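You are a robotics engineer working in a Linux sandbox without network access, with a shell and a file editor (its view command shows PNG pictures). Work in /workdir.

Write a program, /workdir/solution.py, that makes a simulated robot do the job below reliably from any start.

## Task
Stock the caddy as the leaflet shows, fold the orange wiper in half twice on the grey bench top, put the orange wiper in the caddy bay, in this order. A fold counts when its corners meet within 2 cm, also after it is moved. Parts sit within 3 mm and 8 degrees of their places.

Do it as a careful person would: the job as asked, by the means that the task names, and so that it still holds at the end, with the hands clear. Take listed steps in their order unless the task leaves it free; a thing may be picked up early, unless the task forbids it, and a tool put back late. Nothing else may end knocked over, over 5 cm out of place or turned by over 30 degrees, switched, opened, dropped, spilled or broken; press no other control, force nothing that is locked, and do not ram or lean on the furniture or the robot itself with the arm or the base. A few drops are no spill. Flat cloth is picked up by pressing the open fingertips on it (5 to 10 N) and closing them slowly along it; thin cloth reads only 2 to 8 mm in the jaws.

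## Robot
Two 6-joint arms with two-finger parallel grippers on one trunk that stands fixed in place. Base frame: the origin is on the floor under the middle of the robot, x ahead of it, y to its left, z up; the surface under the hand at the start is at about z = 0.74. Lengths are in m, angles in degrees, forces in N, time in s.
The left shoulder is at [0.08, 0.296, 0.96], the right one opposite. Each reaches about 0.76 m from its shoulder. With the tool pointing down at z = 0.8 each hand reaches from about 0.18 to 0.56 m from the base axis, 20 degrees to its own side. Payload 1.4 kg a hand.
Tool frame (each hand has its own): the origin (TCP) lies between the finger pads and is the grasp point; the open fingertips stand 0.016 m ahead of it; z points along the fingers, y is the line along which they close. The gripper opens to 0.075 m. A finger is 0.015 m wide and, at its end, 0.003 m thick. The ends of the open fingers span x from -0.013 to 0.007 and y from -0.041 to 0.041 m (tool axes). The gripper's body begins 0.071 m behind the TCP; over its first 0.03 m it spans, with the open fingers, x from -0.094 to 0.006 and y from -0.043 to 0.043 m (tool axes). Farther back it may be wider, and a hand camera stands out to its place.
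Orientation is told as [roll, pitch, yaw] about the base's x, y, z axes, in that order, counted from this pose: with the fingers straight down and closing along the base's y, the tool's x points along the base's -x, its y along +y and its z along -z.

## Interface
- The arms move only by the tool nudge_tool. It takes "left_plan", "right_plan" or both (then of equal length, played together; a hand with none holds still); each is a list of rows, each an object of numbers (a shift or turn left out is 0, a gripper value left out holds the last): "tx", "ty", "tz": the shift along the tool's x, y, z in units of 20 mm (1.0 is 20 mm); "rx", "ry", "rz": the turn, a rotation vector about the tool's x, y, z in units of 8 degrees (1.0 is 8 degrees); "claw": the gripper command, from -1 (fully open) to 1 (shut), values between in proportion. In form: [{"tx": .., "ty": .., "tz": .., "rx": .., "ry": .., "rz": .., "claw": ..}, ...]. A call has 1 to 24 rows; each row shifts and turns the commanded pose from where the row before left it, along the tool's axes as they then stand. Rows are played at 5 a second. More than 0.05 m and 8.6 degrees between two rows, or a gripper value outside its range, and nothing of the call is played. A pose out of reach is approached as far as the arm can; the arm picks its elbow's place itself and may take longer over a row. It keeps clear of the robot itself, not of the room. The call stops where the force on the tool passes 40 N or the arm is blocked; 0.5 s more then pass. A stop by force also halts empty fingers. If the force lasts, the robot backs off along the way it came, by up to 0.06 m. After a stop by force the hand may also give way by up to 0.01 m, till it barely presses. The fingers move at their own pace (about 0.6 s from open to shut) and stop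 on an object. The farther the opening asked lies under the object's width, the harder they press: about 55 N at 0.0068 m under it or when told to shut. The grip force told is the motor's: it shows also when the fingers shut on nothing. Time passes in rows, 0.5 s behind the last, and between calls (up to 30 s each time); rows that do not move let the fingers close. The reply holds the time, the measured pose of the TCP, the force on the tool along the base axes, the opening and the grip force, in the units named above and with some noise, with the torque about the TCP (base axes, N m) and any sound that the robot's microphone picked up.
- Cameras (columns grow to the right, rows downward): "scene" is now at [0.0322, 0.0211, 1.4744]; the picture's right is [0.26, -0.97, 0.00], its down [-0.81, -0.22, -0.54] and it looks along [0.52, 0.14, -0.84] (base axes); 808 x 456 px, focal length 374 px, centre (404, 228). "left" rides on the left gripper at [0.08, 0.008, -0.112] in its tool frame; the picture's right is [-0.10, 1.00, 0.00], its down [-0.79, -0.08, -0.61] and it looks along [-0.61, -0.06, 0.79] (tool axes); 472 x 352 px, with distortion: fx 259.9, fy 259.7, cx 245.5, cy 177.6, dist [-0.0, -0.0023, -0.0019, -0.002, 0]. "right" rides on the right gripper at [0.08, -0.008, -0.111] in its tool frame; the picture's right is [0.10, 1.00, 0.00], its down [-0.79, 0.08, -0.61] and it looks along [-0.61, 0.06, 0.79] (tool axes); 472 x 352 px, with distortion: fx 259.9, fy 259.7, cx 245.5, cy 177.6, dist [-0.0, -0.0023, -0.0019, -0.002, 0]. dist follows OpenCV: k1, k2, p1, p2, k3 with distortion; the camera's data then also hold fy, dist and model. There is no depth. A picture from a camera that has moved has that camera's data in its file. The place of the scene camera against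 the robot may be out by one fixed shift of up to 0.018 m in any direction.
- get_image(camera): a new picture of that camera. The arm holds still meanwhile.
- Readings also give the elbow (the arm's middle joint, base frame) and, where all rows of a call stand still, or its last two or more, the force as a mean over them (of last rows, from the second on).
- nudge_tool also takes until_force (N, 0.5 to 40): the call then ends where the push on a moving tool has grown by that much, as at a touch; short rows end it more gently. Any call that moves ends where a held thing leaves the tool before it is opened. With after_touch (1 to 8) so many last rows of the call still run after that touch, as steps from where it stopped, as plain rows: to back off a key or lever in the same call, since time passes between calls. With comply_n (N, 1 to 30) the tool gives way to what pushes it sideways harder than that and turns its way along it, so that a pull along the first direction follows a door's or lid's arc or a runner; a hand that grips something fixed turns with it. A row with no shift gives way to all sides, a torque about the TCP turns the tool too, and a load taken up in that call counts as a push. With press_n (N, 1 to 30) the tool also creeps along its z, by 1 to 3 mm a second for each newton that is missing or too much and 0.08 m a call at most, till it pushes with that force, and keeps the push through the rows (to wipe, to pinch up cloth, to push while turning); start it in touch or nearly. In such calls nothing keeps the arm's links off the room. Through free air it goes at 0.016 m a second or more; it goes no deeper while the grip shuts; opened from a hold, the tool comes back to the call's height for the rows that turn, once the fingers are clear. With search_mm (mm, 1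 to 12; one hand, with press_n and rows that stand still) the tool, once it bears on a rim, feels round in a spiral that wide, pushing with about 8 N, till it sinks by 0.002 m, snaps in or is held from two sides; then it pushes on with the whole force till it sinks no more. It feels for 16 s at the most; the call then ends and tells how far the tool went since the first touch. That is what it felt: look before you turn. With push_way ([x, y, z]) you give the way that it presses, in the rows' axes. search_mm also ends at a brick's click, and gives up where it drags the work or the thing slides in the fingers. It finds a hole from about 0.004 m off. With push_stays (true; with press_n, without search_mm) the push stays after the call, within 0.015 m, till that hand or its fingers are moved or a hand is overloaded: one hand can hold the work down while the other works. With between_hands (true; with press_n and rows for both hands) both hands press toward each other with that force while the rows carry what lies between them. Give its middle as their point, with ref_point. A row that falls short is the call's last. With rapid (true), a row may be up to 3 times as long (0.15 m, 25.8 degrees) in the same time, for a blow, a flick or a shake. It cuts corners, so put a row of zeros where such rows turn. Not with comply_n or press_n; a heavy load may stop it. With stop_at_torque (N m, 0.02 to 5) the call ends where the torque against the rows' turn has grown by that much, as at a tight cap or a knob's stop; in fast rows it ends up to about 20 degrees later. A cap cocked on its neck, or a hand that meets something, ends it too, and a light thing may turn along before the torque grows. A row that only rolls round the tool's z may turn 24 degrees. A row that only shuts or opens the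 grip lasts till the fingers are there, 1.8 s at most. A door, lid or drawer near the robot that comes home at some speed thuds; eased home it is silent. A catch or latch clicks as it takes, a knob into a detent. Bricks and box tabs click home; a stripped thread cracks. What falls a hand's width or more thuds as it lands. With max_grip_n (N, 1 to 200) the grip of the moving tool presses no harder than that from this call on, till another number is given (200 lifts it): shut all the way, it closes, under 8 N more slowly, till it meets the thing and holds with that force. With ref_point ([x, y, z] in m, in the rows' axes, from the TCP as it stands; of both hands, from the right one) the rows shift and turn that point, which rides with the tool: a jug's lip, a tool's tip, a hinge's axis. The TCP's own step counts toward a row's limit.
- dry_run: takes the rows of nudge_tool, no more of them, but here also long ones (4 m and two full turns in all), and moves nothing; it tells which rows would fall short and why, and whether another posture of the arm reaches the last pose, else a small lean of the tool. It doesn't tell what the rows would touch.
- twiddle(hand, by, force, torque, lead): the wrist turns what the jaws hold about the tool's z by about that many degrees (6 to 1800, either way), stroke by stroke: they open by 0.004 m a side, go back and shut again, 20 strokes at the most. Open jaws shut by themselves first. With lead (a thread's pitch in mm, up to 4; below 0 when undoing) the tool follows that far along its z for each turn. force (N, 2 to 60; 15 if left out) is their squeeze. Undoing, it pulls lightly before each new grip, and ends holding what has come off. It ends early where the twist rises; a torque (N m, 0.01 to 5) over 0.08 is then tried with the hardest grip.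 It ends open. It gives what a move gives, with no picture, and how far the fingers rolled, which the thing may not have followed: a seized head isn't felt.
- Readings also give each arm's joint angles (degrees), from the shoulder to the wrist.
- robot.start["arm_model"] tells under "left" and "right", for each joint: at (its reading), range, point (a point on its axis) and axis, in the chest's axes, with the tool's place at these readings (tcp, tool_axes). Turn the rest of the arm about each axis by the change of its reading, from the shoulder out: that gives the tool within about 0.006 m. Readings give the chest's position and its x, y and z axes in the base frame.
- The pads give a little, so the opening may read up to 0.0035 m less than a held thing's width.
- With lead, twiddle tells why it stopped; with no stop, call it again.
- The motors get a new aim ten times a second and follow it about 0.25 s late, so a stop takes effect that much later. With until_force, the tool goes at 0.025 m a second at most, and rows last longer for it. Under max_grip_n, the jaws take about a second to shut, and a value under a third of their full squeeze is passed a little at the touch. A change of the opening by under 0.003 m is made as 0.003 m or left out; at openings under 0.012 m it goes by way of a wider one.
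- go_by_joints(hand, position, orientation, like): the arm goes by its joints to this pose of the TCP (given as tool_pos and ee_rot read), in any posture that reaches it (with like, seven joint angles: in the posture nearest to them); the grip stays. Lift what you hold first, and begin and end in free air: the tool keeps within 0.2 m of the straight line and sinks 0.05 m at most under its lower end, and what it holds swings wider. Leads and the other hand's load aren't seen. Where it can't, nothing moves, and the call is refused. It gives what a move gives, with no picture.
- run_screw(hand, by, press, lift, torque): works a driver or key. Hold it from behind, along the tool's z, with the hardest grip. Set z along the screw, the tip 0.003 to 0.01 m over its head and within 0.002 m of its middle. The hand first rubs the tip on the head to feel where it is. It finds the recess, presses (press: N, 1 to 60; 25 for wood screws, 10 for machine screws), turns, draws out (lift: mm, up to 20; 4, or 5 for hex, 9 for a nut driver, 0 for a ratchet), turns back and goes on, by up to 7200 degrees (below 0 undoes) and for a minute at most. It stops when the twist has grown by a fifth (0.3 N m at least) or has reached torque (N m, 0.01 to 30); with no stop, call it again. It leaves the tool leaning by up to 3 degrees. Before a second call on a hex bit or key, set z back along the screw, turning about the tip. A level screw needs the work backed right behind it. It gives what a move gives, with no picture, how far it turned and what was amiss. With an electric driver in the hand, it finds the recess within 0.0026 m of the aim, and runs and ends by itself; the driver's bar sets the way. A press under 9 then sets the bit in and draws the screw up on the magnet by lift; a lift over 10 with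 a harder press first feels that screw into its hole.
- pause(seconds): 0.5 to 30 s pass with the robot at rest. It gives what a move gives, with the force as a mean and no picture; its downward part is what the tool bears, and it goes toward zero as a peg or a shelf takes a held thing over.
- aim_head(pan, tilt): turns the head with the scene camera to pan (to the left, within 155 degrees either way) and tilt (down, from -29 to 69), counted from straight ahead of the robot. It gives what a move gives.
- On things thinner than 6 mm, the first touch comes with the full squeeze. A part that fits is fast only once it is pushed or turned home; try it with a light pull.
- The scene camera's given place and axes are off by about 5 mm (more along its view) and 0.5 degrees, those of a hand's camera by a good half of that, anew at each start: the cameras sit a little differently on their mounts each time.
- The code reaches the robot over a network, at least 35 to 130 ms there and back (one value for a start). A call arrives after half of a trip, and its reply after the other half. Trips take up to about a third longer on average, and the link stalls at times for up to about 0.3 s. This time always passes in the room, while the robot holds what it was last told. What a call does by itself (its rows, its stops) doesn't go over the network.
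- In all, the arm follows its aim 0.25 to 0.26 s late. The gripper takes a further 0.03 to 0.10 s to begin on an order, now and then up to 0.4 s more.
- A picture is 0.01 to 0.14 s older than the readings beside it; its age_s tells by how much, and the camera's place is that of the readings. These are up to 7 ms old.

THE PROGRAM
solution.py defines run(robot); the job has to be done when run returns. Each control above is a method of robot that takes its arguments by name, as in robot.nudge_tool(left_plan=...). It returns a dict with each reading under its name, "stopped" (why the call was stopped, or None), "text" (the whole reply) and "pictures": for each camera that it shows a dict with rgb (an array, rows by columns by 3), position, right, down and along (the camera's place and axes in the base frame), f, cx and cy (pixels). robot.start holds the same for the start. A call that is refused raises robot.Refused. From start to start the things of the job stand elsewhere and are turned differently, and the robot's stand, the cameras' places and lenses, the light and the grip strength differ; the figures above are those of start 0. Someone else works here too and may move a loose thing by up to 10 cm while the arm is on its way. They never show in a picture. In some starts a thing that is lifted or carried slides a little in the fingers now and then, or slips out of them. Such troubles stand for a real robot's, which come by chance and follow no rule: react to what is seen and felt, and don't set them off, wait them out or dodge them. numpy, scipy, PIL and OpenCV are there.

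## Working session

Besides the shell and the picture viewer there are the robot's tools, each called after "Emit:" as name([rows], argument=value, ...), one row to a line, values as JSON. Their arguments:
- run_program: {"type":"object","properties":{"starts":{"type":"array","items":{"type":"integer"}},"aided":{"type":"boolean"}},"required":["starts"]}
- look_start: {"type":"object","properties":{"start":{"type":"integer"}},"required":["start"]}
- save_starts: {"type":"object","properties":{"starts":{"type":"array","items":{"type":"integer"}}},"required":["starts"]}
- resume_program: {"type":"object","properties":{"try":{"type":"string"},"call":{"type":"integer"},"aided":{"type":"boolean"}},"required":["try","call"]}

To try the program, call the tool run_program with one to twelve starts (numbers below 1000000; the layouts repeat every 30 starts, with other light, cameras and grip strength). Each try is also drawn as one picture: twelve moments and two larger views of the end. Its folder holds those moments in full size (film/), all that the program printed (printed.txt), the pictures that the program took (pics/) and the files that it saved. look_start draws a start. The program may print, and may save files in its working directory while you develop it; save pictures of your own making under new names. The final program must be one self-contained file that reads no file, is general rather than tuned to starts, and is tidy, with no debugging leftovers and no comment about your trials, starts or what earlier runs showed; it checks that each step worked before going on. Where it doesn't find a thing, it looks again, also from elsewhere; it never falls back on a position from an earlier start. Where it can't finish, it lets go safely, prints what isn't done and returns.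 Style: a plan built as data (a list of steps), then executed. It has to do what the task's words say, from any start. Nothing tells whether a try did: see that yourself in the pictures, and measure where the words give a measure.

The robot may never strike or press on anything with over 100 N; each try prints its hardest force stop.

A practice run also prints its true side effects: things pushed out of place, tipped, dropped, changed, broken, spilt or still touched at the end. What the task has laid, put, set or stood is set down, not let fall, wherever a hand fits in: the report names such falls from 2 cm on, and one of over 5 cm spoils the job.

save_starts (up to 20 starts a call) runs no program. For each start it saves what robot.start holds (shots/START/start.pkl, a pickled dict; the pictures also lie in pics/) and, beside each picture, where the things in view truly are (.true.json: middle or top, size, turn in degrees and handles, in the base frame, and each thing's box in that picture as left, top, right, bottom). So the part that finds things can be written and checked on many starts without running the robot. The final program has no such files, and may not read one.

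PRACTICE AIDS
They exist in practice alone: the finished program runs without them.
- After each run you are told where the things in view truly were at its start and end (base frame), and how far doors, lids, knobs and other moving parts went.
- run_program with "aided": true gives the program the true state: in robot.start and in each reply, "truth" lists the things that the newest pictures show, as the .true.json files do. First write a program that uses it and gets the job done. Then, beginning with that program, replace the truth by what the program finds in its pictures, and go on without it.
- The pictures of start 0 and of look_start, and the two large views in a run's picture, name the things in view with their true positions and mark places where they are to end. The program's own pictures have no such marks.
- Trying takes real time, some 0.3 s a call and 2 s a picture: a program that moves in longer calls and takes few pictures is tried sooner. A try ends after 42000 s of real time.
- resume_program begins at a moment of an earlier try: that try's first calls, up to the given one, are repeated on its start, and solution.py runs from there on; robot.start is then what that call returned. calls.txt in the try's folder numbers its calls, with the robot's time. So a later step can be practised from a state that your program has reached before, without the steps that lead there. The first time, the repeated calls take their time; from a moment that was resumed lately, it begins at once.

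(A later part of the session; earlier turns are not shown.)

View /workdir/view/v.png

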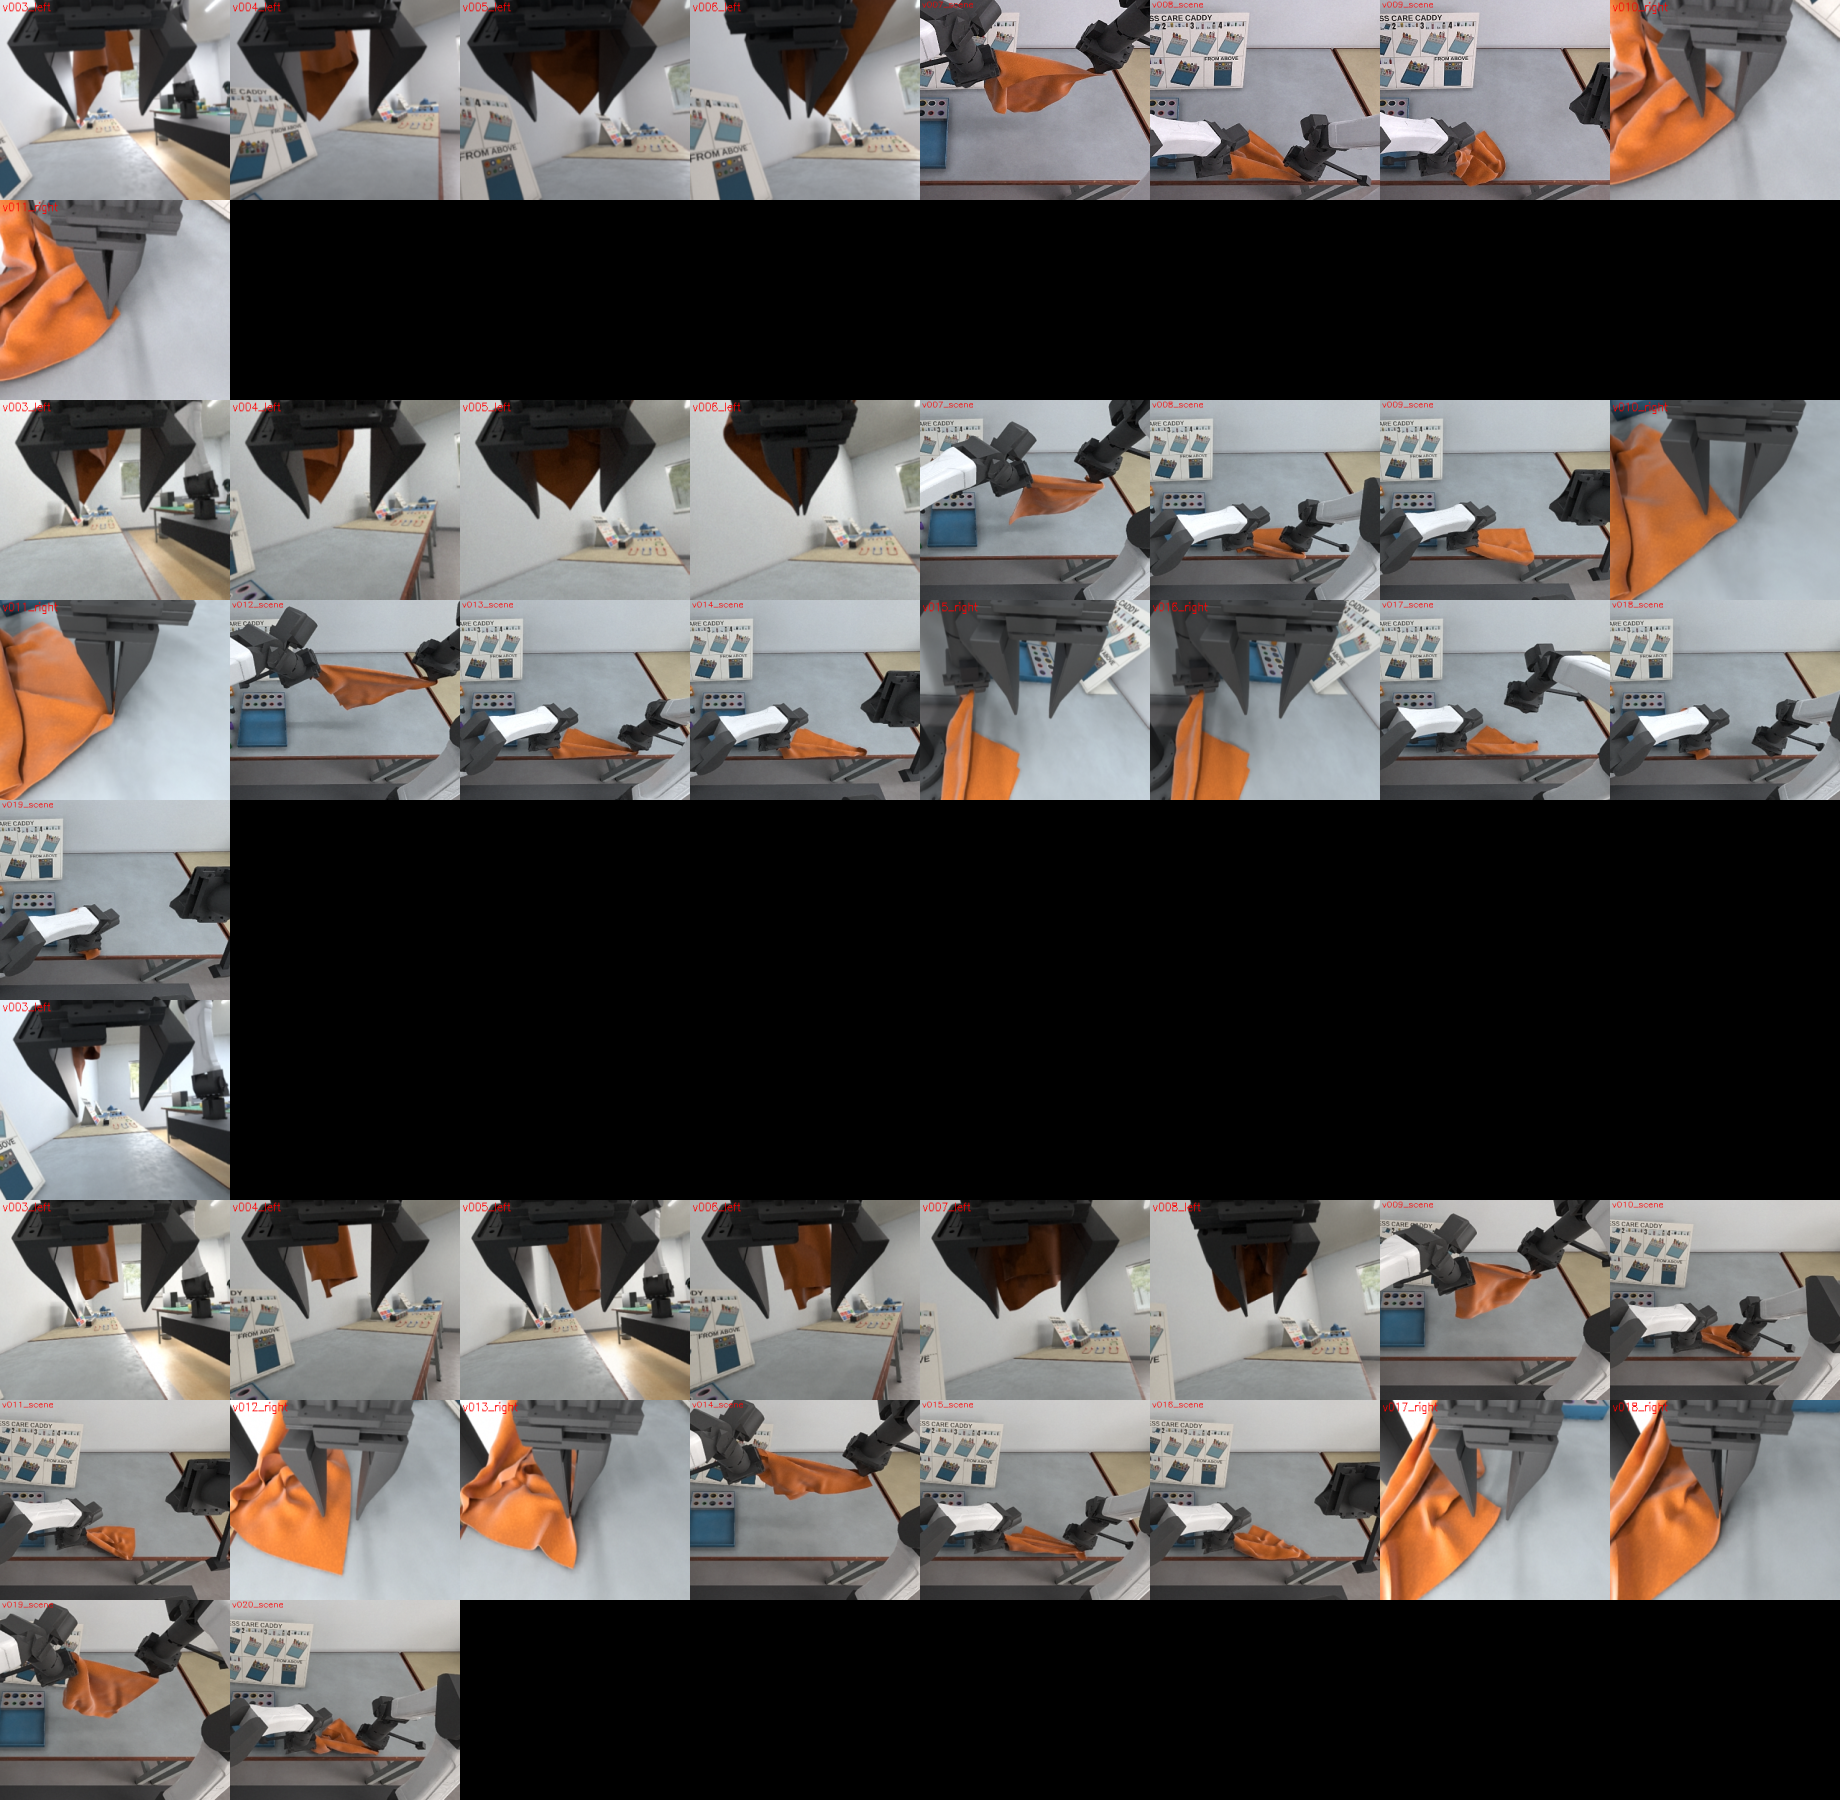

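```bash
cd /workdir/dev; python3 - <<'E'
from mv import *
def big(f,g=1):
    d=pickle.load(open('../runs/'+f,'rb')); im=d['view']['rgb'][::-1,::-1,::-1].astype(float); return np.ascontiguousarray((255*(im/255)**g).astype('uint8')[40:330,70:400])
ims=[big('012_start0/v010_right.pkl'),big('012_start0/v011_right.pkl'),big('012_start0/v005_left.pkl',.5),big('012_start0/v006_left.pkl',.5),big('012_start10/v010_right.pkl'),big('012_start10/v011_right.pkl'),big('012_start3/v007_left.pkl',.5),big('012_start3/v008_left.pkl',.5)]
mont(ims,'../view/v.png',4,1.35)
E
grep -E "span0|apex|grip|touch|pinched" ../runs/012_start10/log.txt | cut -c1-170; grep -v "None \[\]" ../runs/012_start10/moves.txt | cut -c1-250 | grep -v until_force
```

```text
[13s c8 t10.3] touch [0.0023 0.0004 0.0025] [ 1.1 -0.7  0.2]
[27s c9 t14.6] pinched [0.0107 0.0064 0.0012] [-0.81  0.01  5.74] 0.004
[84s c22 t34.7] grip 0.0045
[97s c23 t38.6] span0 0.32468331352413987
[144s c33 t53.9] apex [ 0.3338 -0.0842  0.7754] end [ 0.453 -0.428  0.742] 0.36536872320988706 -57.839102450566386
[160s c38 t60.4] touch [-0.0014 -0.0008 -0.0006] [ 0.1 -0.2 -0.5]
[179s c39 t69.1] pinched [-0.0041  0.0015 -0.0015] [-1.51  1.38  7.78] 0.002
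[191s c42 t73.5] span0 0.3475338059527222
[247s c56 t94.0] apex [ 0.332  -0.0943  0.7669] end [ 0.454 -0.278  0.742] 0.22192360654890086 -56.10646863334039
[260s c62 t100.4] touch [-0.0119 -0.0188  0.1848] [-0.7 -0.5  0.2]
[261s c63 t101.2] pinched [-0.0119 -0.0188  0.1849] [-0.1 -0.2 -0.8] 0.036
[265s c66 t102.8] span0 0.27792391889931156
c57 t97.4 right at [ 0.4222 -0.2957  0.9427] lag [  14.1   10.5 -130.5] 37.7 F [-1.1 -0.3  0.7] open 0.036 {} None ['right hand out of reach, approached as far as the arm can: row 12 (row 12: the arm would meet the other arm; short by 0.023 m and 7.0
c58 t98.1 right at [ 0.4222 -0.2958  0.9428] lag [  13.9   10.6 -168.4] 37.7 F [-1.2 -0.7 -0.3] open 0.036 {} None ['right hand out of reach, approached as far as the arm can: row 1 (row 1: the arm would meet the other arm; short by 0.019 m and 4.0 d
c59 t98.9 right at [ 0.4223 -0.2957  0.9428] lag [  13.8   10.5 -168.4] 37.7 F [-0.6  0.  -0.1] open 0.036 {} None ['right hand out of reach, approached as far as the arm can: row 1 (row 1: the arm would meet the other arm; short by 0.034 m and 8.0 d
c60 t99.6 right at [ 0.4223 -0.2957  0.9429] lag [  13.8   10.5 -168.5] 37.7 F [-0.3 -0.1 -1. ] open 0.036 {} None ['right hand out of reach, approached as far as the arm can: row 1 (row 1: the arm would meet the other arm; short by 0.033 m and 8.0 d
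c63 t101.2 right at [ 0.4224 -0.2956  0.9429] lag [ 0.   0.  -0.1] 0.0 F [-0.1 -0.2 -0.8] open 0.036 {} None ["right hand out of reach, approached as far as the arm can: row 1 (row 1: the arm would meet the robot's body; short by 0.0 m and 0.0 degree
c64 t101.9 right at [ 0.4225 -0.2956  0.9429] lag [  13.7   10.4 -155.6] 37.6 F [0.3 0.  0.8] open 0.036 {} None ['right hand out of reach, approached as far as the arm can: row 1 (row 1: the arm would meet the other arm; short by 0.015 m and 3.0 deg
c66 t102.8 left at [ 0.3315 -0.0936  0.7819] lag [112.3  -3.7 272.5] 41.3 F [ 0.6 -1.  -1.2] open 0.0043 {} None ['left hand out of reach, approached as far as the arm can: row 1 (row 1: the arm would meet the other arm; short by 0.018 m and 1.0 degr
c66 t102.8 right at [ 0.4225 -0.2959  0.9485] lag [ 24.6 -69.  116.7] 12.9 F [-1.2 -0.3 -0.8] open 0.036 {} None ['left hand out of reach, approached as far as the arm can: row 1 (row 1: the arm would meet the other arm; short by 0.018 m and 1.0 degr
```

View /workdir/view/v.png

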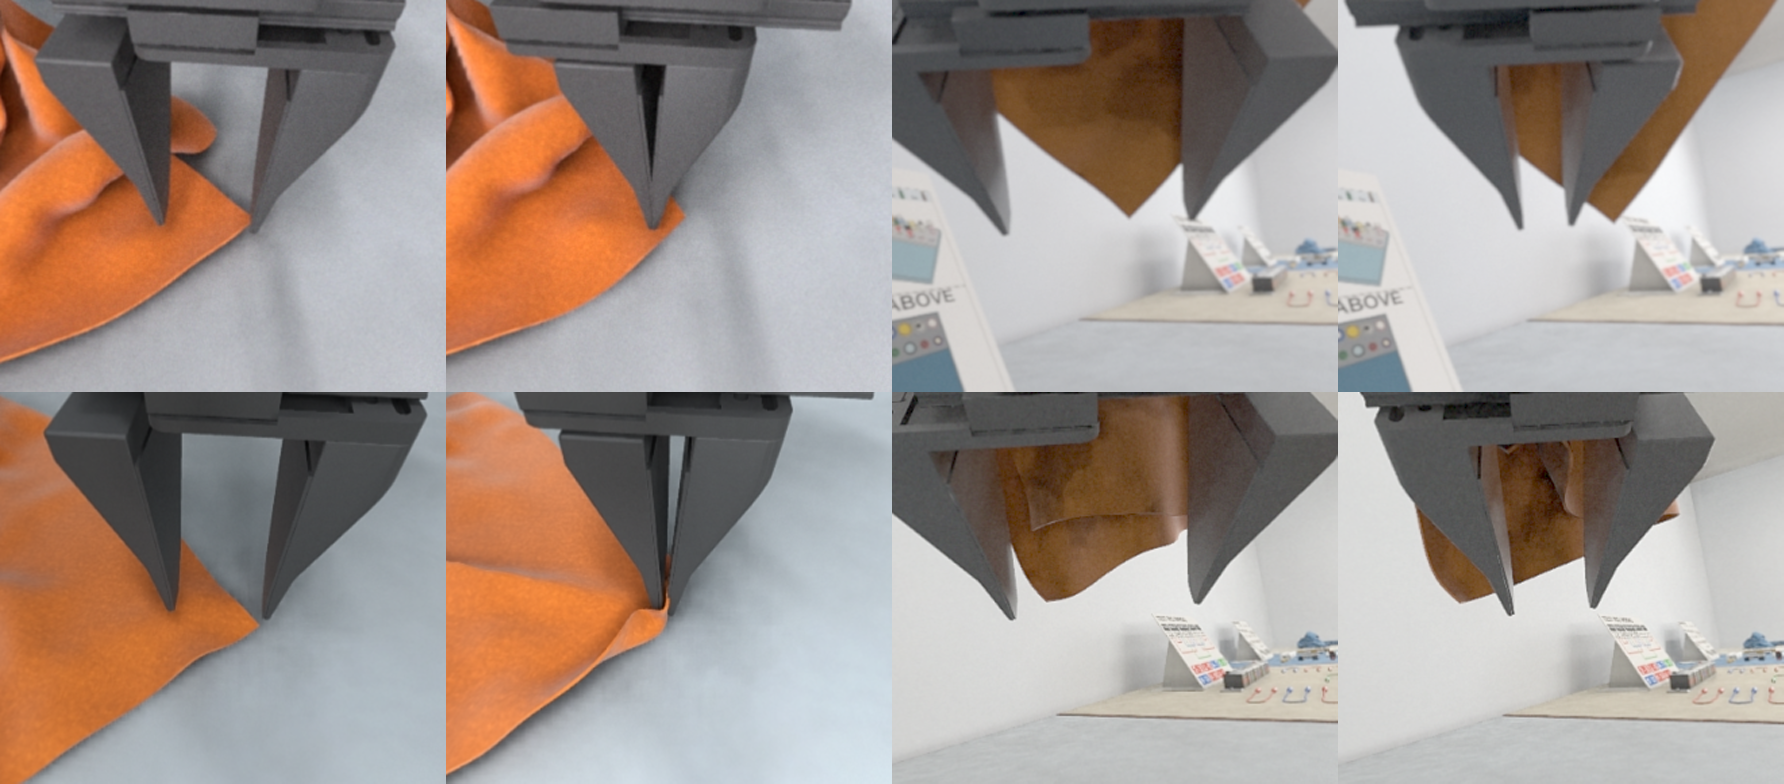

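```bash
cd /workdir/dev
python3 - <<'E'
s=open('src/60_wiper.py').read()
a=s.index('def pinching('); b=s.index('def pinch(rig')
s=s[:a]+'''def pinching(hand, outline, corner, headings, opening=PINCH_OPENING):
    """The pose that has both fingertips on the cloth, near a corner and with about one of these headings."""
    depth = ndimage.distance_transform_edt(outline.mask) * WIPER_CHART.cell
    places = Chart(corner - 0.06, corner + 0.06, 0.002).points(WIPER_Z).reshape(-1, 3)
    best = (np.inf, None)
    for heading in np.arange(-180, 180, 7.5):
        apart = level(heading + 90) * (opening / 2 + 0.0015)
        inside = np.minimum(*(WIPER_CHART.read(depth, places + side * apart) for side in (-1, 1)))
        costs = np.linalg.norm(places - corner, axis=1) + 5 * np.maximum(0.008 - inside, 0)
        leans = np.arange(0, 51, 5.0)
        axes = tool_axes(heading, leans)
        points = places[costs.argmin()] - axes @ FINGER_END - axes[:, :, 0] * np.minimum(leans / 600, 0.007)[:, None]
        fits = in_reach(hand, points, axes, spare=0.015, room=8) & in_reach(hand, points + 0.04 * UP, axes, spare=0.005)
        lean = fits.argmax()
        cost = costs.min() + 0.0003 * (leans[lean] + np.abs(wrapped(heading - np.array(headings))).min())
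        if fits.any() and cost < best[0]:
            best = cost, pose_of(points[lean], axes[lean])
    if best[1] is None:
        raise Trouble(f"the {hand} hand does not reach the wiper")
    return best[1]


'''+s[b:]
s=s.replace("opening=0.036, force=8","opening=PINCH_OPENING, force=8").replace("FINGER_END = np.array([0.0, 0.0, 0.016])\n","FINGER_END = np.array([0.0, 0.0, 0.016])\nPINCH_OPENING = 0.04\n")
s=s.replace('''def carry_wiper(rig, tracks, headings, step=0.025, rest=0):''','''def carry_wiper(rig, tracks, headings, step=0.025, rest=0, lean=0):''').replace("[holding(hand, point, heading) for","[holding(hand, point, heading, lean) for")
a=s.index('def nearest_point(')
s=s[:a]
a=s.index('def lay_out('); b=s.index('def tool_heading')
s=s[:a]+s[b:]
s=s.replace("orange = (red > 2.1 * blue) & (red > 1.45 * green) & (green > 1.25 * blue)","orange = (red > 2.0 * blue) & (red > 1.45 * green) & (green > 1.15 * blue)")
open('src/60_wiper.py','w').write(s)
E
cat > c3.py <<'E'
def present(rig,mid,heads):
    t=tips(rig,SIDE); m0=(t['left']+t['right'])/2; d0=t['left']-t['right']; span=np.linalg.norm(d0)
    S=np.linspace(0,1,7)[1:,None]; M=m0+(mid-m0)*np.c_[S**2,S**2,S]; D=unit(unit(d0)*(1-S)+S*[0,1,0])*(span-0.025)
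    carry_wiper(rig,{'left':M+D/2,'right':M-D/2},{h:np.linspace(tool_heading(rig.arms[h].pose),heads[h],7)[1:] for h in SIDE},step=0.03,lean=30)
    dbg('span0',span)
    for k in range(10):
        t=tips(rig,SIDE); L,R=rig.arms['left'],rig.arms['right']; lag=(L.command-L.read)[1,3]-(R.command-R.read)[1,3]
        dbg('span',np.linalg.norm(t['left']-t['right']).round(4),'lag',lag.round(4),L.force[1],R.force[1],L.opening,R.opening)
        if R.force[1]-L.force[1]>4.5: break
        rig.play({h:[shifted(a.command,[0,0.007*SIDE[h],0])] for h,a in rig.arms.items()},rest=2)
    rig.look('scene'); W('taut')
    return np.linalg.norm(t['left']-t['right'])-0.012
def run(robot):
    rig,caddy=dev_setup(robot); cx,cy=caddy[:2,3]; front=cx-0.19
    o=Outline(rig.look('scene'))
    sc=o.sharpness()+(o.points-o.middle)@level(180)*4; p=o.points[sc.argmax()]
    if not pinch(rig,{'right':pinching('right',o,p,[0,60])}): dbg('MISSED'); return
    arm=rig.arms['right']; start=tip_of(arm.pose); top=np.array([max(front+0.12,0.34),cy-0.13,1.19]); S=np.linspace(0,1,6)[1:,None]
    carry_wiper(rig,{'right':start+(top-start)*np.c_[S**2,S**2,S]},{'right':np.linspace(tool_heading(arm.pose),20,6)[1:]},step=0.035)
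    rig.swing({'left':tool_pose(at_height(top,0.95)+[0,0.25,0],-80,45)}); v=rig.look('left'); ray=lowest_ray(v,top)
    f=unit(at_height(top-v.eye,0)); low=v.eye+ray*((top-v.eye)@f)/(ray@f); L=top[2]-low[2]; dbg('length',L); W()
    rig.swing({'left':park_pose('left')})
    a=at_height(top,BENCH_Z+L+0.01); b=at_height(top,BENCH_Z+0.05)-[0,L+0.10,0]; S=np.linspace(0,1,9)[:,None]
    carry_wiper(rig,{'right':a+(b-a)*S},{'right':20},lean=20)
    o=Outline(rig.look('scene')); W('tail'); p=o.farthest(90)
    if not pinch(rig,{'left':pinching('left',o,p,[-50])}): dbg('MISSED'); return
    heads={'left':-70,'right':50}; xe=max(front+0.0,0.24); yl=cy-0.15
    for k in range(3):
        t=tips(rig,SIDE); s=np.linalg.norm(t['left']-t['right'])
        s=present(rig,np.array([0.45,yl-s/2,1.05]),heads)
        top=np.array([min(xe+0.33,0.61),yl,1.02]); end=np.array([xe,yl,BENCH_Z+0.045]); S=np.linspace(0,1,8)[:,None]; tr=top+(end-top)*S
        carry_wiper(rig,{'left':tr[:1],'right':tr[:1]-[0,s,0]},heads,rest=3,lean=40)
        carry_wiper(rig,{'left':tr[1:],'right':tr[1:]-[0,s,0]},heads,lean=40)
        o=Outline(rig.look('scene')); W('laid %.2f'%(o.area/.09))
        if s<0.28 and o.area>0.06: break
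        let_go(rig,['right']); rig.swing({'right':park_pose('right')}); o=Outline(rig.look('scene'))
        a=tip_of(rig.arms['left'].pose); off=o.points-a; far=np.linalg.norm(off,axis=1)>0.22
        hd=heading_of(off[far]).max(); e=o.farthest(hd+35); L=np.linalg.norm(e-a); dbg('apex',a,'end',e,L,hd)
        if not pinch(rig,{'right':pinching('right',o,e,[hd+90])}): dbg('MISSED'); return
E
python3 build.py c3.py; python3 - <<'E'
from tu import *
v=load_view('../runs/009_start3/v005_scene.pkl'); o=Outline(v); t=time.time(); P=pinching('right',o,o.farthest(-90),[0]); print(time.time()-t,tip_of(P)-o.farthest(-90),tool_heading(P))
for cx,cy in ((.498,.055),(.348,.055),(.448,.205)):
  front=cx-.19;xe=max(front,.24)
  for hand,p,h in (('left',[xe,cy-.15,.785],-70),('right',[xe,cy-.15-.27,.785],50),('right',[xe,cy-.15-.38,.785],50)):
    P=holding(hand,np.array(p),h,40); print(hand,p,in_reach(hand,P[:3,3],P[:3,:3]),joints_at(hand,P).round(),lowest_of(P).round(3))
E
```

```text
0.07454752922058105 [0.002 0.03  0.   ] -0.0
left [0.308, -0.095, 0.785] True [ 59.  31. 118.  -8.  91. -11.] 0.776
right [0.308, -0.365, 0.785] False [   5.   51.  185. -112.  107.  -54.] 0.753
right [0.308, -0.475, 0.785] True [-22.   9. 165. -33.  98. -75.] 0.76
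left [0.24, -0.095, 0.785] True [ 66.  26. 126. -12.  90.  -4.] 0.78
right [0.24, -0.365, 0.785] False [ 16. -75. 194.  16. 118. -46.] 0.754
right [0.24, -0.475, 0.785] False [ -21.   58.  185. -115.  109.  -80.] 0.753
left [0.258, 0.05499999999999999, 0.785] True [ 55.   6. 156. -22.  92. -16.] 0.774
right [0.258, -0.21500000000000002, 0.785] False [  37.  162.  194. -233.  102.  -19.] 0.766
right [0.258, -0.325, 0.785] False [  22. -128.  194.   64.  113.  -39.] 0.756
```

```bash
cd /workdir/dev; python3 - <<'E'
s=open('src/60_wiper.py').read()
a=s.index('def holding('); b=s.index('def tip_of(')
s=s[:a]+'''def holding(hand, tip, heading, lean=0):
    """A pose with the fingertips at a point, leaning away from the shoulder as nearly as it can as told."""
    radial = heading_of(tip - arm_root(hand))
    twist = Rotation.from_euler("z", -np.clip(wrapped(heading - radial), -100, 100), degrees=True)
    leans = np.arange(-30, 101, 2.0)
    axes = tool_axes(radial, leans) @ twist.as_matrix()
    points = tip - axes @ FINGER_END
    fits = in_reach(hand, points, axes, spare=0.015, room=8)
    best = np.where(fits, np.abs(leans - lean), 1000 - solve_arm(hand, points, axes)[1]).argmin()
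    return pose_of(points[best], axes[best])


'''+s[b:]
s=s.replace("[holding(hand, point, heading, lean) for","[holding(hand, point, heading, lean * (hand == 'left')) for")
open('src/60_wiper.py','w').write(s)
E
python3 build.py c3.py
```

```text
(no output)
```

Emit:
run_program(starts=[0,10,25,3], aided=true)

```text
start 0: the program ran to its end; ended at 178 s after 107 calls; force stops 0; side effects: press wiper is still touched; picture: runs/013_start0/film.png
truly, at the start (base frame, m): spirit bottle middle [0.304, 0.44, 0.778], turned 89.0 degrees; grease pot middle [0.709, 0.355, 0.764], turned -65.0 degrees; polish bottle middle [0.298, 0.344, 0.774], turned 88.0 degrees; swab tube middle [0.407, 0.429, 0.78], turned 78.0 degrees; brass brush middle [0.587, 0.288, 0.781], turned -69.0 degrees; go gauge middle [0.465, 0.403, 0.773], turned -94.0 degrees; loupe middle [0.537, 0.34, 0.761], turned -34.0 degrees; no-go gauge middle [0.393, 0.343, 0.773], turned -64.0 degrees; bristle brush middle [0.352, 0.333, 0.781], turned -68.0 degrees; orange wiper middle [0.424, -0.151, 0.764], its own corners [[0.425, -0.152, 0.741], [0.429, -0.251, 0.747], [0.478, -0.137, 0.753], [0.371, -0.069, 0.741]], 18% lying open; grey bench top top [0.598, -0.06, 0.74], turned -90.0 degrees; caddy bay top [0.398, 0.155, 0.744], turned -90.0 degrees; care caddy middle [0.448, 0.155, 0.752], turned -90.0 degrees
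truly, at the end (base frame, m): oil bottle middle [0.612, 0.344, 0.784], turned -157.0 degrees; grease pot middle [0.709, 0.355, 0.764], turned -65.0 degrees; polish bottle middle [0.298, 0.344, 0.774], turned 88.0 degrees; swab tube middle [0.407, 0.429, 0.78], turned 78.0 degrees; brass brush middle [0.587, 0.288, 0.781], turned -69.0 degrees; go gauge middle [0.465, 0.403, 0.773], turned -94.0 degrees; loupe middle [0.537, 0.34, 0.761], turned -34.0 degrees; no-go gauge middle [0.393, 0.343, 0.773], turned -64.0 degrees; bristle brush middle [0.352, 0.333, 0.781], turned -68.0 degrees; orange wiper middle [0.433, -0.01, 0.76], its own corners [[0.501, 0.054, 0.765], [0.462, -0.045, 0.742], [0.511, 0.054, 0.75], [0.28, 0.028, 0.802]], 33% lying open; caddy bay top [0.398, 0.155, 0.744], turned -90.0 degrees; care caddy middle [0.448, 0.155, 0.752], turned -90.0 degrees; leaflet middle [0.758, 0.01, 0.873], turned -88.0 degrees

start 10: the program ran to its end; ended at 19 s after 11 calls; force stops 0; side effects: press wiper is still touched; picture: runs/013_start10/film.png
truly, at the start (base frame, m): oil bottle middle [0.657, 0.218, 0.784], turned -141.0 degrees; spirit bottle middle [0.432, 0.379, 0.778], turned 60.0 degrees; grease pot middle [0.621, 0.282, 0.764], turned 175.0 degrees; polish bottle middle [0.462, 0.266, 0.774], turned -141.0 degrees; brass brush middle [0.516, 0.292, 0.781], turned -58.0 degrees; go gauge middle [0.35, 0.187, 0.773], turned -100.0 degrees; loupe middle [0.541, 0.198, 0.761], turned 136.0 degrees; no-go gauge middle [0.447, 0.313, 0.773], turned -69.0 degrees; bristle brush middle [0.448, 0.192, 0.781], turned -62.0 degrees; orange wiper middle [0.545, -0.233, 0.762], its own corners [[0.55, -0.249, 0.741],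 [0.5, -0.331, 0.749], [0.569, -0.22, 0.741], [0.552, -0.126, 0.741]], 21% lying open; grey bench top top [0.648, -0.16, 0.74], turned -90.0 degrees; caddy bay top [0.448, 0.055, 0.744], turned -90.0 degrees; care caddy middle [0.498, 0.055, 0.752], turned -90.0 degrees
truly, at the end (base frame, m): oil bottle middle [0.657, 0.218, 0.784], turned -141.0 degrees; spirit bottle middle [0.432, 0.379, 0.778], turned 60.0 degrees; grease pot middle [0.621, 0.282, 0.764], turned 175.0 degrees; polish bottle middle [0.462, 0.266, 0.774], turned -141.0 degrees; swab tube middle [0.716, 0.376, 0.78], turned 49.0 degrees; brass brush middle [0.516, 0.292, 0.781], turned -58.0 degrees; go gauge middle [0.35, 0.187, 0.773], turned -100.0 degrees; loupe middle [0.541, 0.198, 0.761], turned 136.0 degrees; no-go gauge middle [0.447, 0.313, 0.773], turned -69.0 degrees; bristle brush middle [0.448, 0.192, 0.781], turned -62.0 degrees; orange wiper middle [0.55, -0.234, 0.756], its own corners [[0.547, -0.245, 0.741], [0.512, -0.337, 0.759], [0.569, -0.22, 0.741], [0.551, -0.126, 0.741]], 21% lying open; grey bench top top [0.648, -0.16, 0.74], turned -90.0 degrees; caddy bay top [0.448, 0.055, 0.744], turned -90.0 degrees; care caddy middle [0.498, 0.055, 0.752], turned -90.0 degrees

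start 25: the program ran to its end; ended at 168 s after 99 calls; force stops 0; side effects: press wiper is still touched; picture: runs/013_start25/film.png
truly, at the start (base frame, m): oil bottle middle [0.507, 0.265, 0.784], turned -85.0 degrees; spirit bottle middle [0.41, 0.229, 0.778], turned -69.0 degrees; grease pot middle [0.462, 0.385, 0.764], turned 4.0 degrees; polish bottle middle [0.58, 0.252, 0.774], turned -128.0 degrees; swab tube middle [0.555, 0.142, 0.78], turned 46.0 degrees; brass brush middle [0.453, 0.217, 0.781], turned -90.0 degrees; go gauge middle [0.301, 0.254, 0.773], turned -85.0 degrees; loupe middle [0.197, 0.29, 0.761], turned 62.0 degrees; no-go gauge middle [0.254, 0.328, 0.773], turned -67.0 degrees; bristle brush middle [0.225, 0.215, 0.781], turned -93.0 degrees; orange wiper middle [0.373, -0.197, 0.763], its own corners [[0.375, -0.222, 0.741], [0.304, -0.263, 0.741], [0.411, -0.177, 0.748], [0.425, -0.092, 0.741]], 23% lying open; grey bench top top [0.498, -0.16, 0.74], turned -90.0 degrees; caddy bay top [0.298, 0.055, 0.744], turned -90.0 degrees; care caddy middle [0.348, 0.055, 0.752], turned -90.0 degrees; leaflet middle [0.707, -0.02, 0.873], turned -88.0 degrees
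truly, at the end (base frame, m): oil bottle middle [0.507, 0.265, 0.784], turned -85.0 degrees; spirit bottle middle [0.41, 0.229, 0.778], turned -69.0 degrees; polish bottle middle [0.58, 0.252, 0.774], turned -128.0 degrees; swab tube middle [0.555, 0.142, 0.78], turned 46.0 degrees; brass brush middle [0.453, 0.217, 0.781], turned -90.0 degrees; loupe middle [0.197, 0.29, 0.761], turned 62.0 degrees; bristle brush middle [0.225, 0.215, 0.781], turned -93.0 degrees; orange wiper middle [0.313, -0.206, 0.754], its own corners [[0.237, -0.069, 0.77], [0.303, -0.323, 0.749], [0.449, -0.261, 0.741], [0.349, -0.239, 0.741]], 42% lying open; grey bench top top [0.498, -0.16, 0.74], turned -90.0 degrees; care caddy middle [0.348, 0.055, 0.752], turned -90.0 degrees; leaflet middle [0.707, -0.02, 0.873], turned -88.0 degrees

start 3: the program ran to its end; ended at 176 s after 97 calls; force stops 0; side effects: press wiper is still touched; picture: runs/013_start3/film.png
truly, at the start (base frame, m): oil bottle middle [0.387, 0.395, 0.784], turned -43.0 degrees; spirit bottle middle [0.698, 0.391, 0.778], turned 142.0 degrees; grease pot middle [0.318, 0.297, 0.764], turned -92.0 degrees; polish bottle middle [0.565, 0.319, 0.774], turned 123.0 degrees; swab tube middle [0.467, 0.314, 0.78], turned 97.0 degrees; brass brush middle [0.62, 0.351, 0.781], turned -60.0 degrees; go gauge middle [0.36, 0.285, 0.773], turned -116.0 degrees; loupe middle [0.678, 0.327, 0.761], turned 93.0 degrees; no-go gauge middle [0.41, 0.291, 0.773], turned -69.0 degrees; bristle brush middle [0.571, 0.239, 0.781], turned -63.0 degrees; orange wiper middle [0.599, -0.229, 0.763], its own corners [[0.594, -0.241, 0.742], [0.592, -0.314, 0.741], [0.639, -0.219, 0.741], [0.57, -0.114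, 0.741]], 22% lying open; grey bench top top [0.648, -0.11, 0.74], turned -90.0 degrees; caddy bay top [0.448, 0.105, 0.744], turned -90.0 degrees; care caddy middle [0.498, 0.105, 0.752], turned -90.0 degrees
truly, at the end (base frame, m): spirit bottle middle [0.698, 0.391, 0.778], turned 142.0 degrees; polish bottle middle [0.565, 0.319, 0.774], turned 123.0 degrees; brass brush middle [0.62, 0.351, 0.781], turned -60.0 degrees; loupe middle [0.678, 0.327, 0.761], turned 93.0 degrees; bristle brush middle [0.571, 0.239, 0.781], turned -63.0 degrees; orange wiper middle [0.303, -0.166, 0.768], its own corners [[0.331, -0.045, 0.774], [0.306, -0.029, 0.801], [0.278, -0.241, 0.732], [0.322, -0.332, 0.748]], 23% lying open; grey bench top top [0.648, -0.11, 0.74], turned -90.0 degrees; caddy bay top [0.448, 0.105, 0.744], turned -90.0 degrees; care caddy middle [0.498, 0.105, 0.752], turned -90.0 degrees
```

```bash
cd /workdir/dev; python3 - <<'E'
from mv import *
ims=[]
for r,n in ((0,21),(25,21),(3,21)):
    fs=[f for f in sorted(glob.glob(f'../runs/013_start{r}/v*.pkl'))][4:4+n]
    fs=[f for k,f in enumerate(fs) if not (k and 'scene' not in f and f[-9:]==fs[k-1][-9:])][:14]
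    ims+=[cv2.resize(vimg(f,(330,20,700,370)) if 'scene' in f else vimg(f),(260,230),interpolation=cv2.INTER_AREA) for f in fs]; ims+=[ims[0]*0]*(-len(ims)%7)
mont(ims,'../view/v.png',7,1)
E
for r in 0 25 3; do echo; grep -E "length|span0|apex|laid|taut|tail|pinched" ../runs/013_start$r/log.txt | sed -E 's/^\[[^]]*\] //; s/pinched.*\] /o=/' | cut -c1-135|head -13; done; cat ../runs/013_start10/log.txt
```

```text
o=0.0035
length 0.34871709565862086
wiper tail [[0.422, -0.221, 0.741], [0.394, -0.431, 0.772], [0.353, -0.173, 0.741], [0.393, -0.06, 0.751]] 0.39 0.804 sides [0.164 0.21
o=0.0022
span0 0.3277448184323899
wiper taut [[0.513, -0.171, 0.909], [0.478, -0.336, 1.029], [0.434, -0.145, 0.865], [0.46, 0.045, 1.051]] 0.29 1.062 sides [0.263 0.207
wiper laid 0.25 [[0.412, -0.176, 0.761], [0.286, -0.354, 0.765], [0.415, -0.16, 0.744], [0.275, 0.027, 0.796]] 0.37 0.814 sides [0.248 
apex [0.2603 0.0134 0.7885] end [ 0.413 -0.186  0.742] 0.2554706881251631 -49.99155985297569
o=0.0055
span0 0.22185313288960282
wiper taut [[0.497, 0.102, 0.823], [0.37, -0.057, 0.742], [0.5, 0.091, 0.804], [0.462, 0.082, 1.058]] 0.2 1.064 sides [0.238 0.219 0.20
wiper laid 0.20 [[0.499, 0.059, 0.741], [0.41, -0.038, 0.741], [0.511, 0.038, 0.741], [0.279, 0.028, 0.799]] 0.29 0.814 sides [0.229 0.
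apex [0.2646 0.0129 0.7936] end [0.5   0.054 0.742] 0.24451205208587587 11.31535700772349

o=0.007
length 0.16221738353567194
wiper tail [[0.309, -0.136, 0.741], [0.346, -0.318, 0.749], [0.382, -0.24, 0.741], [0.42, -0.136, 0.741]] 0.33 0.829 sides [0.111 0.186
o=0.0024
span0 0.19147355504176963
wiper taut [[0.436, -0.062, 1.019], [0.447, -0.311, 1.004], [0.474, -0.297, 0.936], [0.502, -0.239, 0.861]] 0.15 1.094 sides [0.247 0.2
wiper laid 0.28 [[0.227, -0.08, 0.77], [0.236, -0.328, 0.741], [0.378, -0.304, 0.741], [0.461, -0.208, 0.746]] 0.41 0.822 sides [0.268 
apex [ 0.2412 -0.1055  0.7852] end [ 0.458 -0.21   0.742] 0.24446758546902433 -24.582626182582413
o=0.0024
span0 0.21273340704282112
wiper taut [[0.437, -0.086, 1.023], [0.476, -0.128, 0.827], [0.43, -0.34, 0.792], [0.466, -0.319, 1.042]] 0.13 1.069 sides [0.236 0.204
wiper laid 0.43 [[0.235, -0.089, 0.773], [0.429, -0.063, 0.77], [0.476, -0.342, 0.741], [0.264, -0.321, 0.773]] 0.68 0.818 sides [0.234
apex [ 0.2433 -0.1113  0.7927] end [ 0.444 -0.068  0.742] 0.21144959462289953 -13.141944619328859

o=0.0024
length 0.29588865305600653
wiper tail [[0.373, -0.189, 0.746], [0.346, -0.166, 0.741], [0.551, -0.357, 0.741], [0.367, -0.349, 0.757]] 0.37 0.809 sides [0.16  0.0
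o=0.0064
span0 0.23385762805153984
wiper taut [[0.459, -0.045, 1.0], [0.434, -0.035, 1.028], [0.525, -0.236, 0.924], [0.41, -0.247, 0.968]] 0.21 1.058 sides [0.21  0.039 
wiper laid 0.21 [[0.337, -0.056, 0.784], [0.312, -0.042, 0.809], [0.436, -0.233, 0.741], [0.278, -0.293, 0.739]] 0.26 0.818 sides [0.24
apex [ 0.321  -0.0553  0.7918] end [ 0.419 -0.245  0.742] 0.21923004282938502 -63.3925289973694
o=0.0016
span0 0.19047638366668984
wiper taut [[0.46, -0.05, 1.05], [0.431, -0.038, 1.072], [0.464, -0.242, 1.045], [0.422, -0.157, 0.826]] 0.15 1.078 sides [0.251 0.038 
wiper laid 0.22 [[0.342, -0.06, 0.793], [0.315, -0.044, 0.816], [0.334, -0.247, 0.776], [0.511, -0.184, 0.747]] 0.39 0.823 sides [0.215
apex [ 0.3248 -0.0604  0.7992] end [ 0.511 -0.183  0.742] 0.23013415089027364 -31.633046374315786
[19s c8 t10.0] touch [ 0.0001 -0.0014  0.0092] [ 0.9 -0.6  0.1]
[50s c9 t18.0] pinched [ 0.0069 -0.0026  0.0011] [-1.46  0.15  6.61] 0.0005
[56s c11 t18.9] MISSED
```

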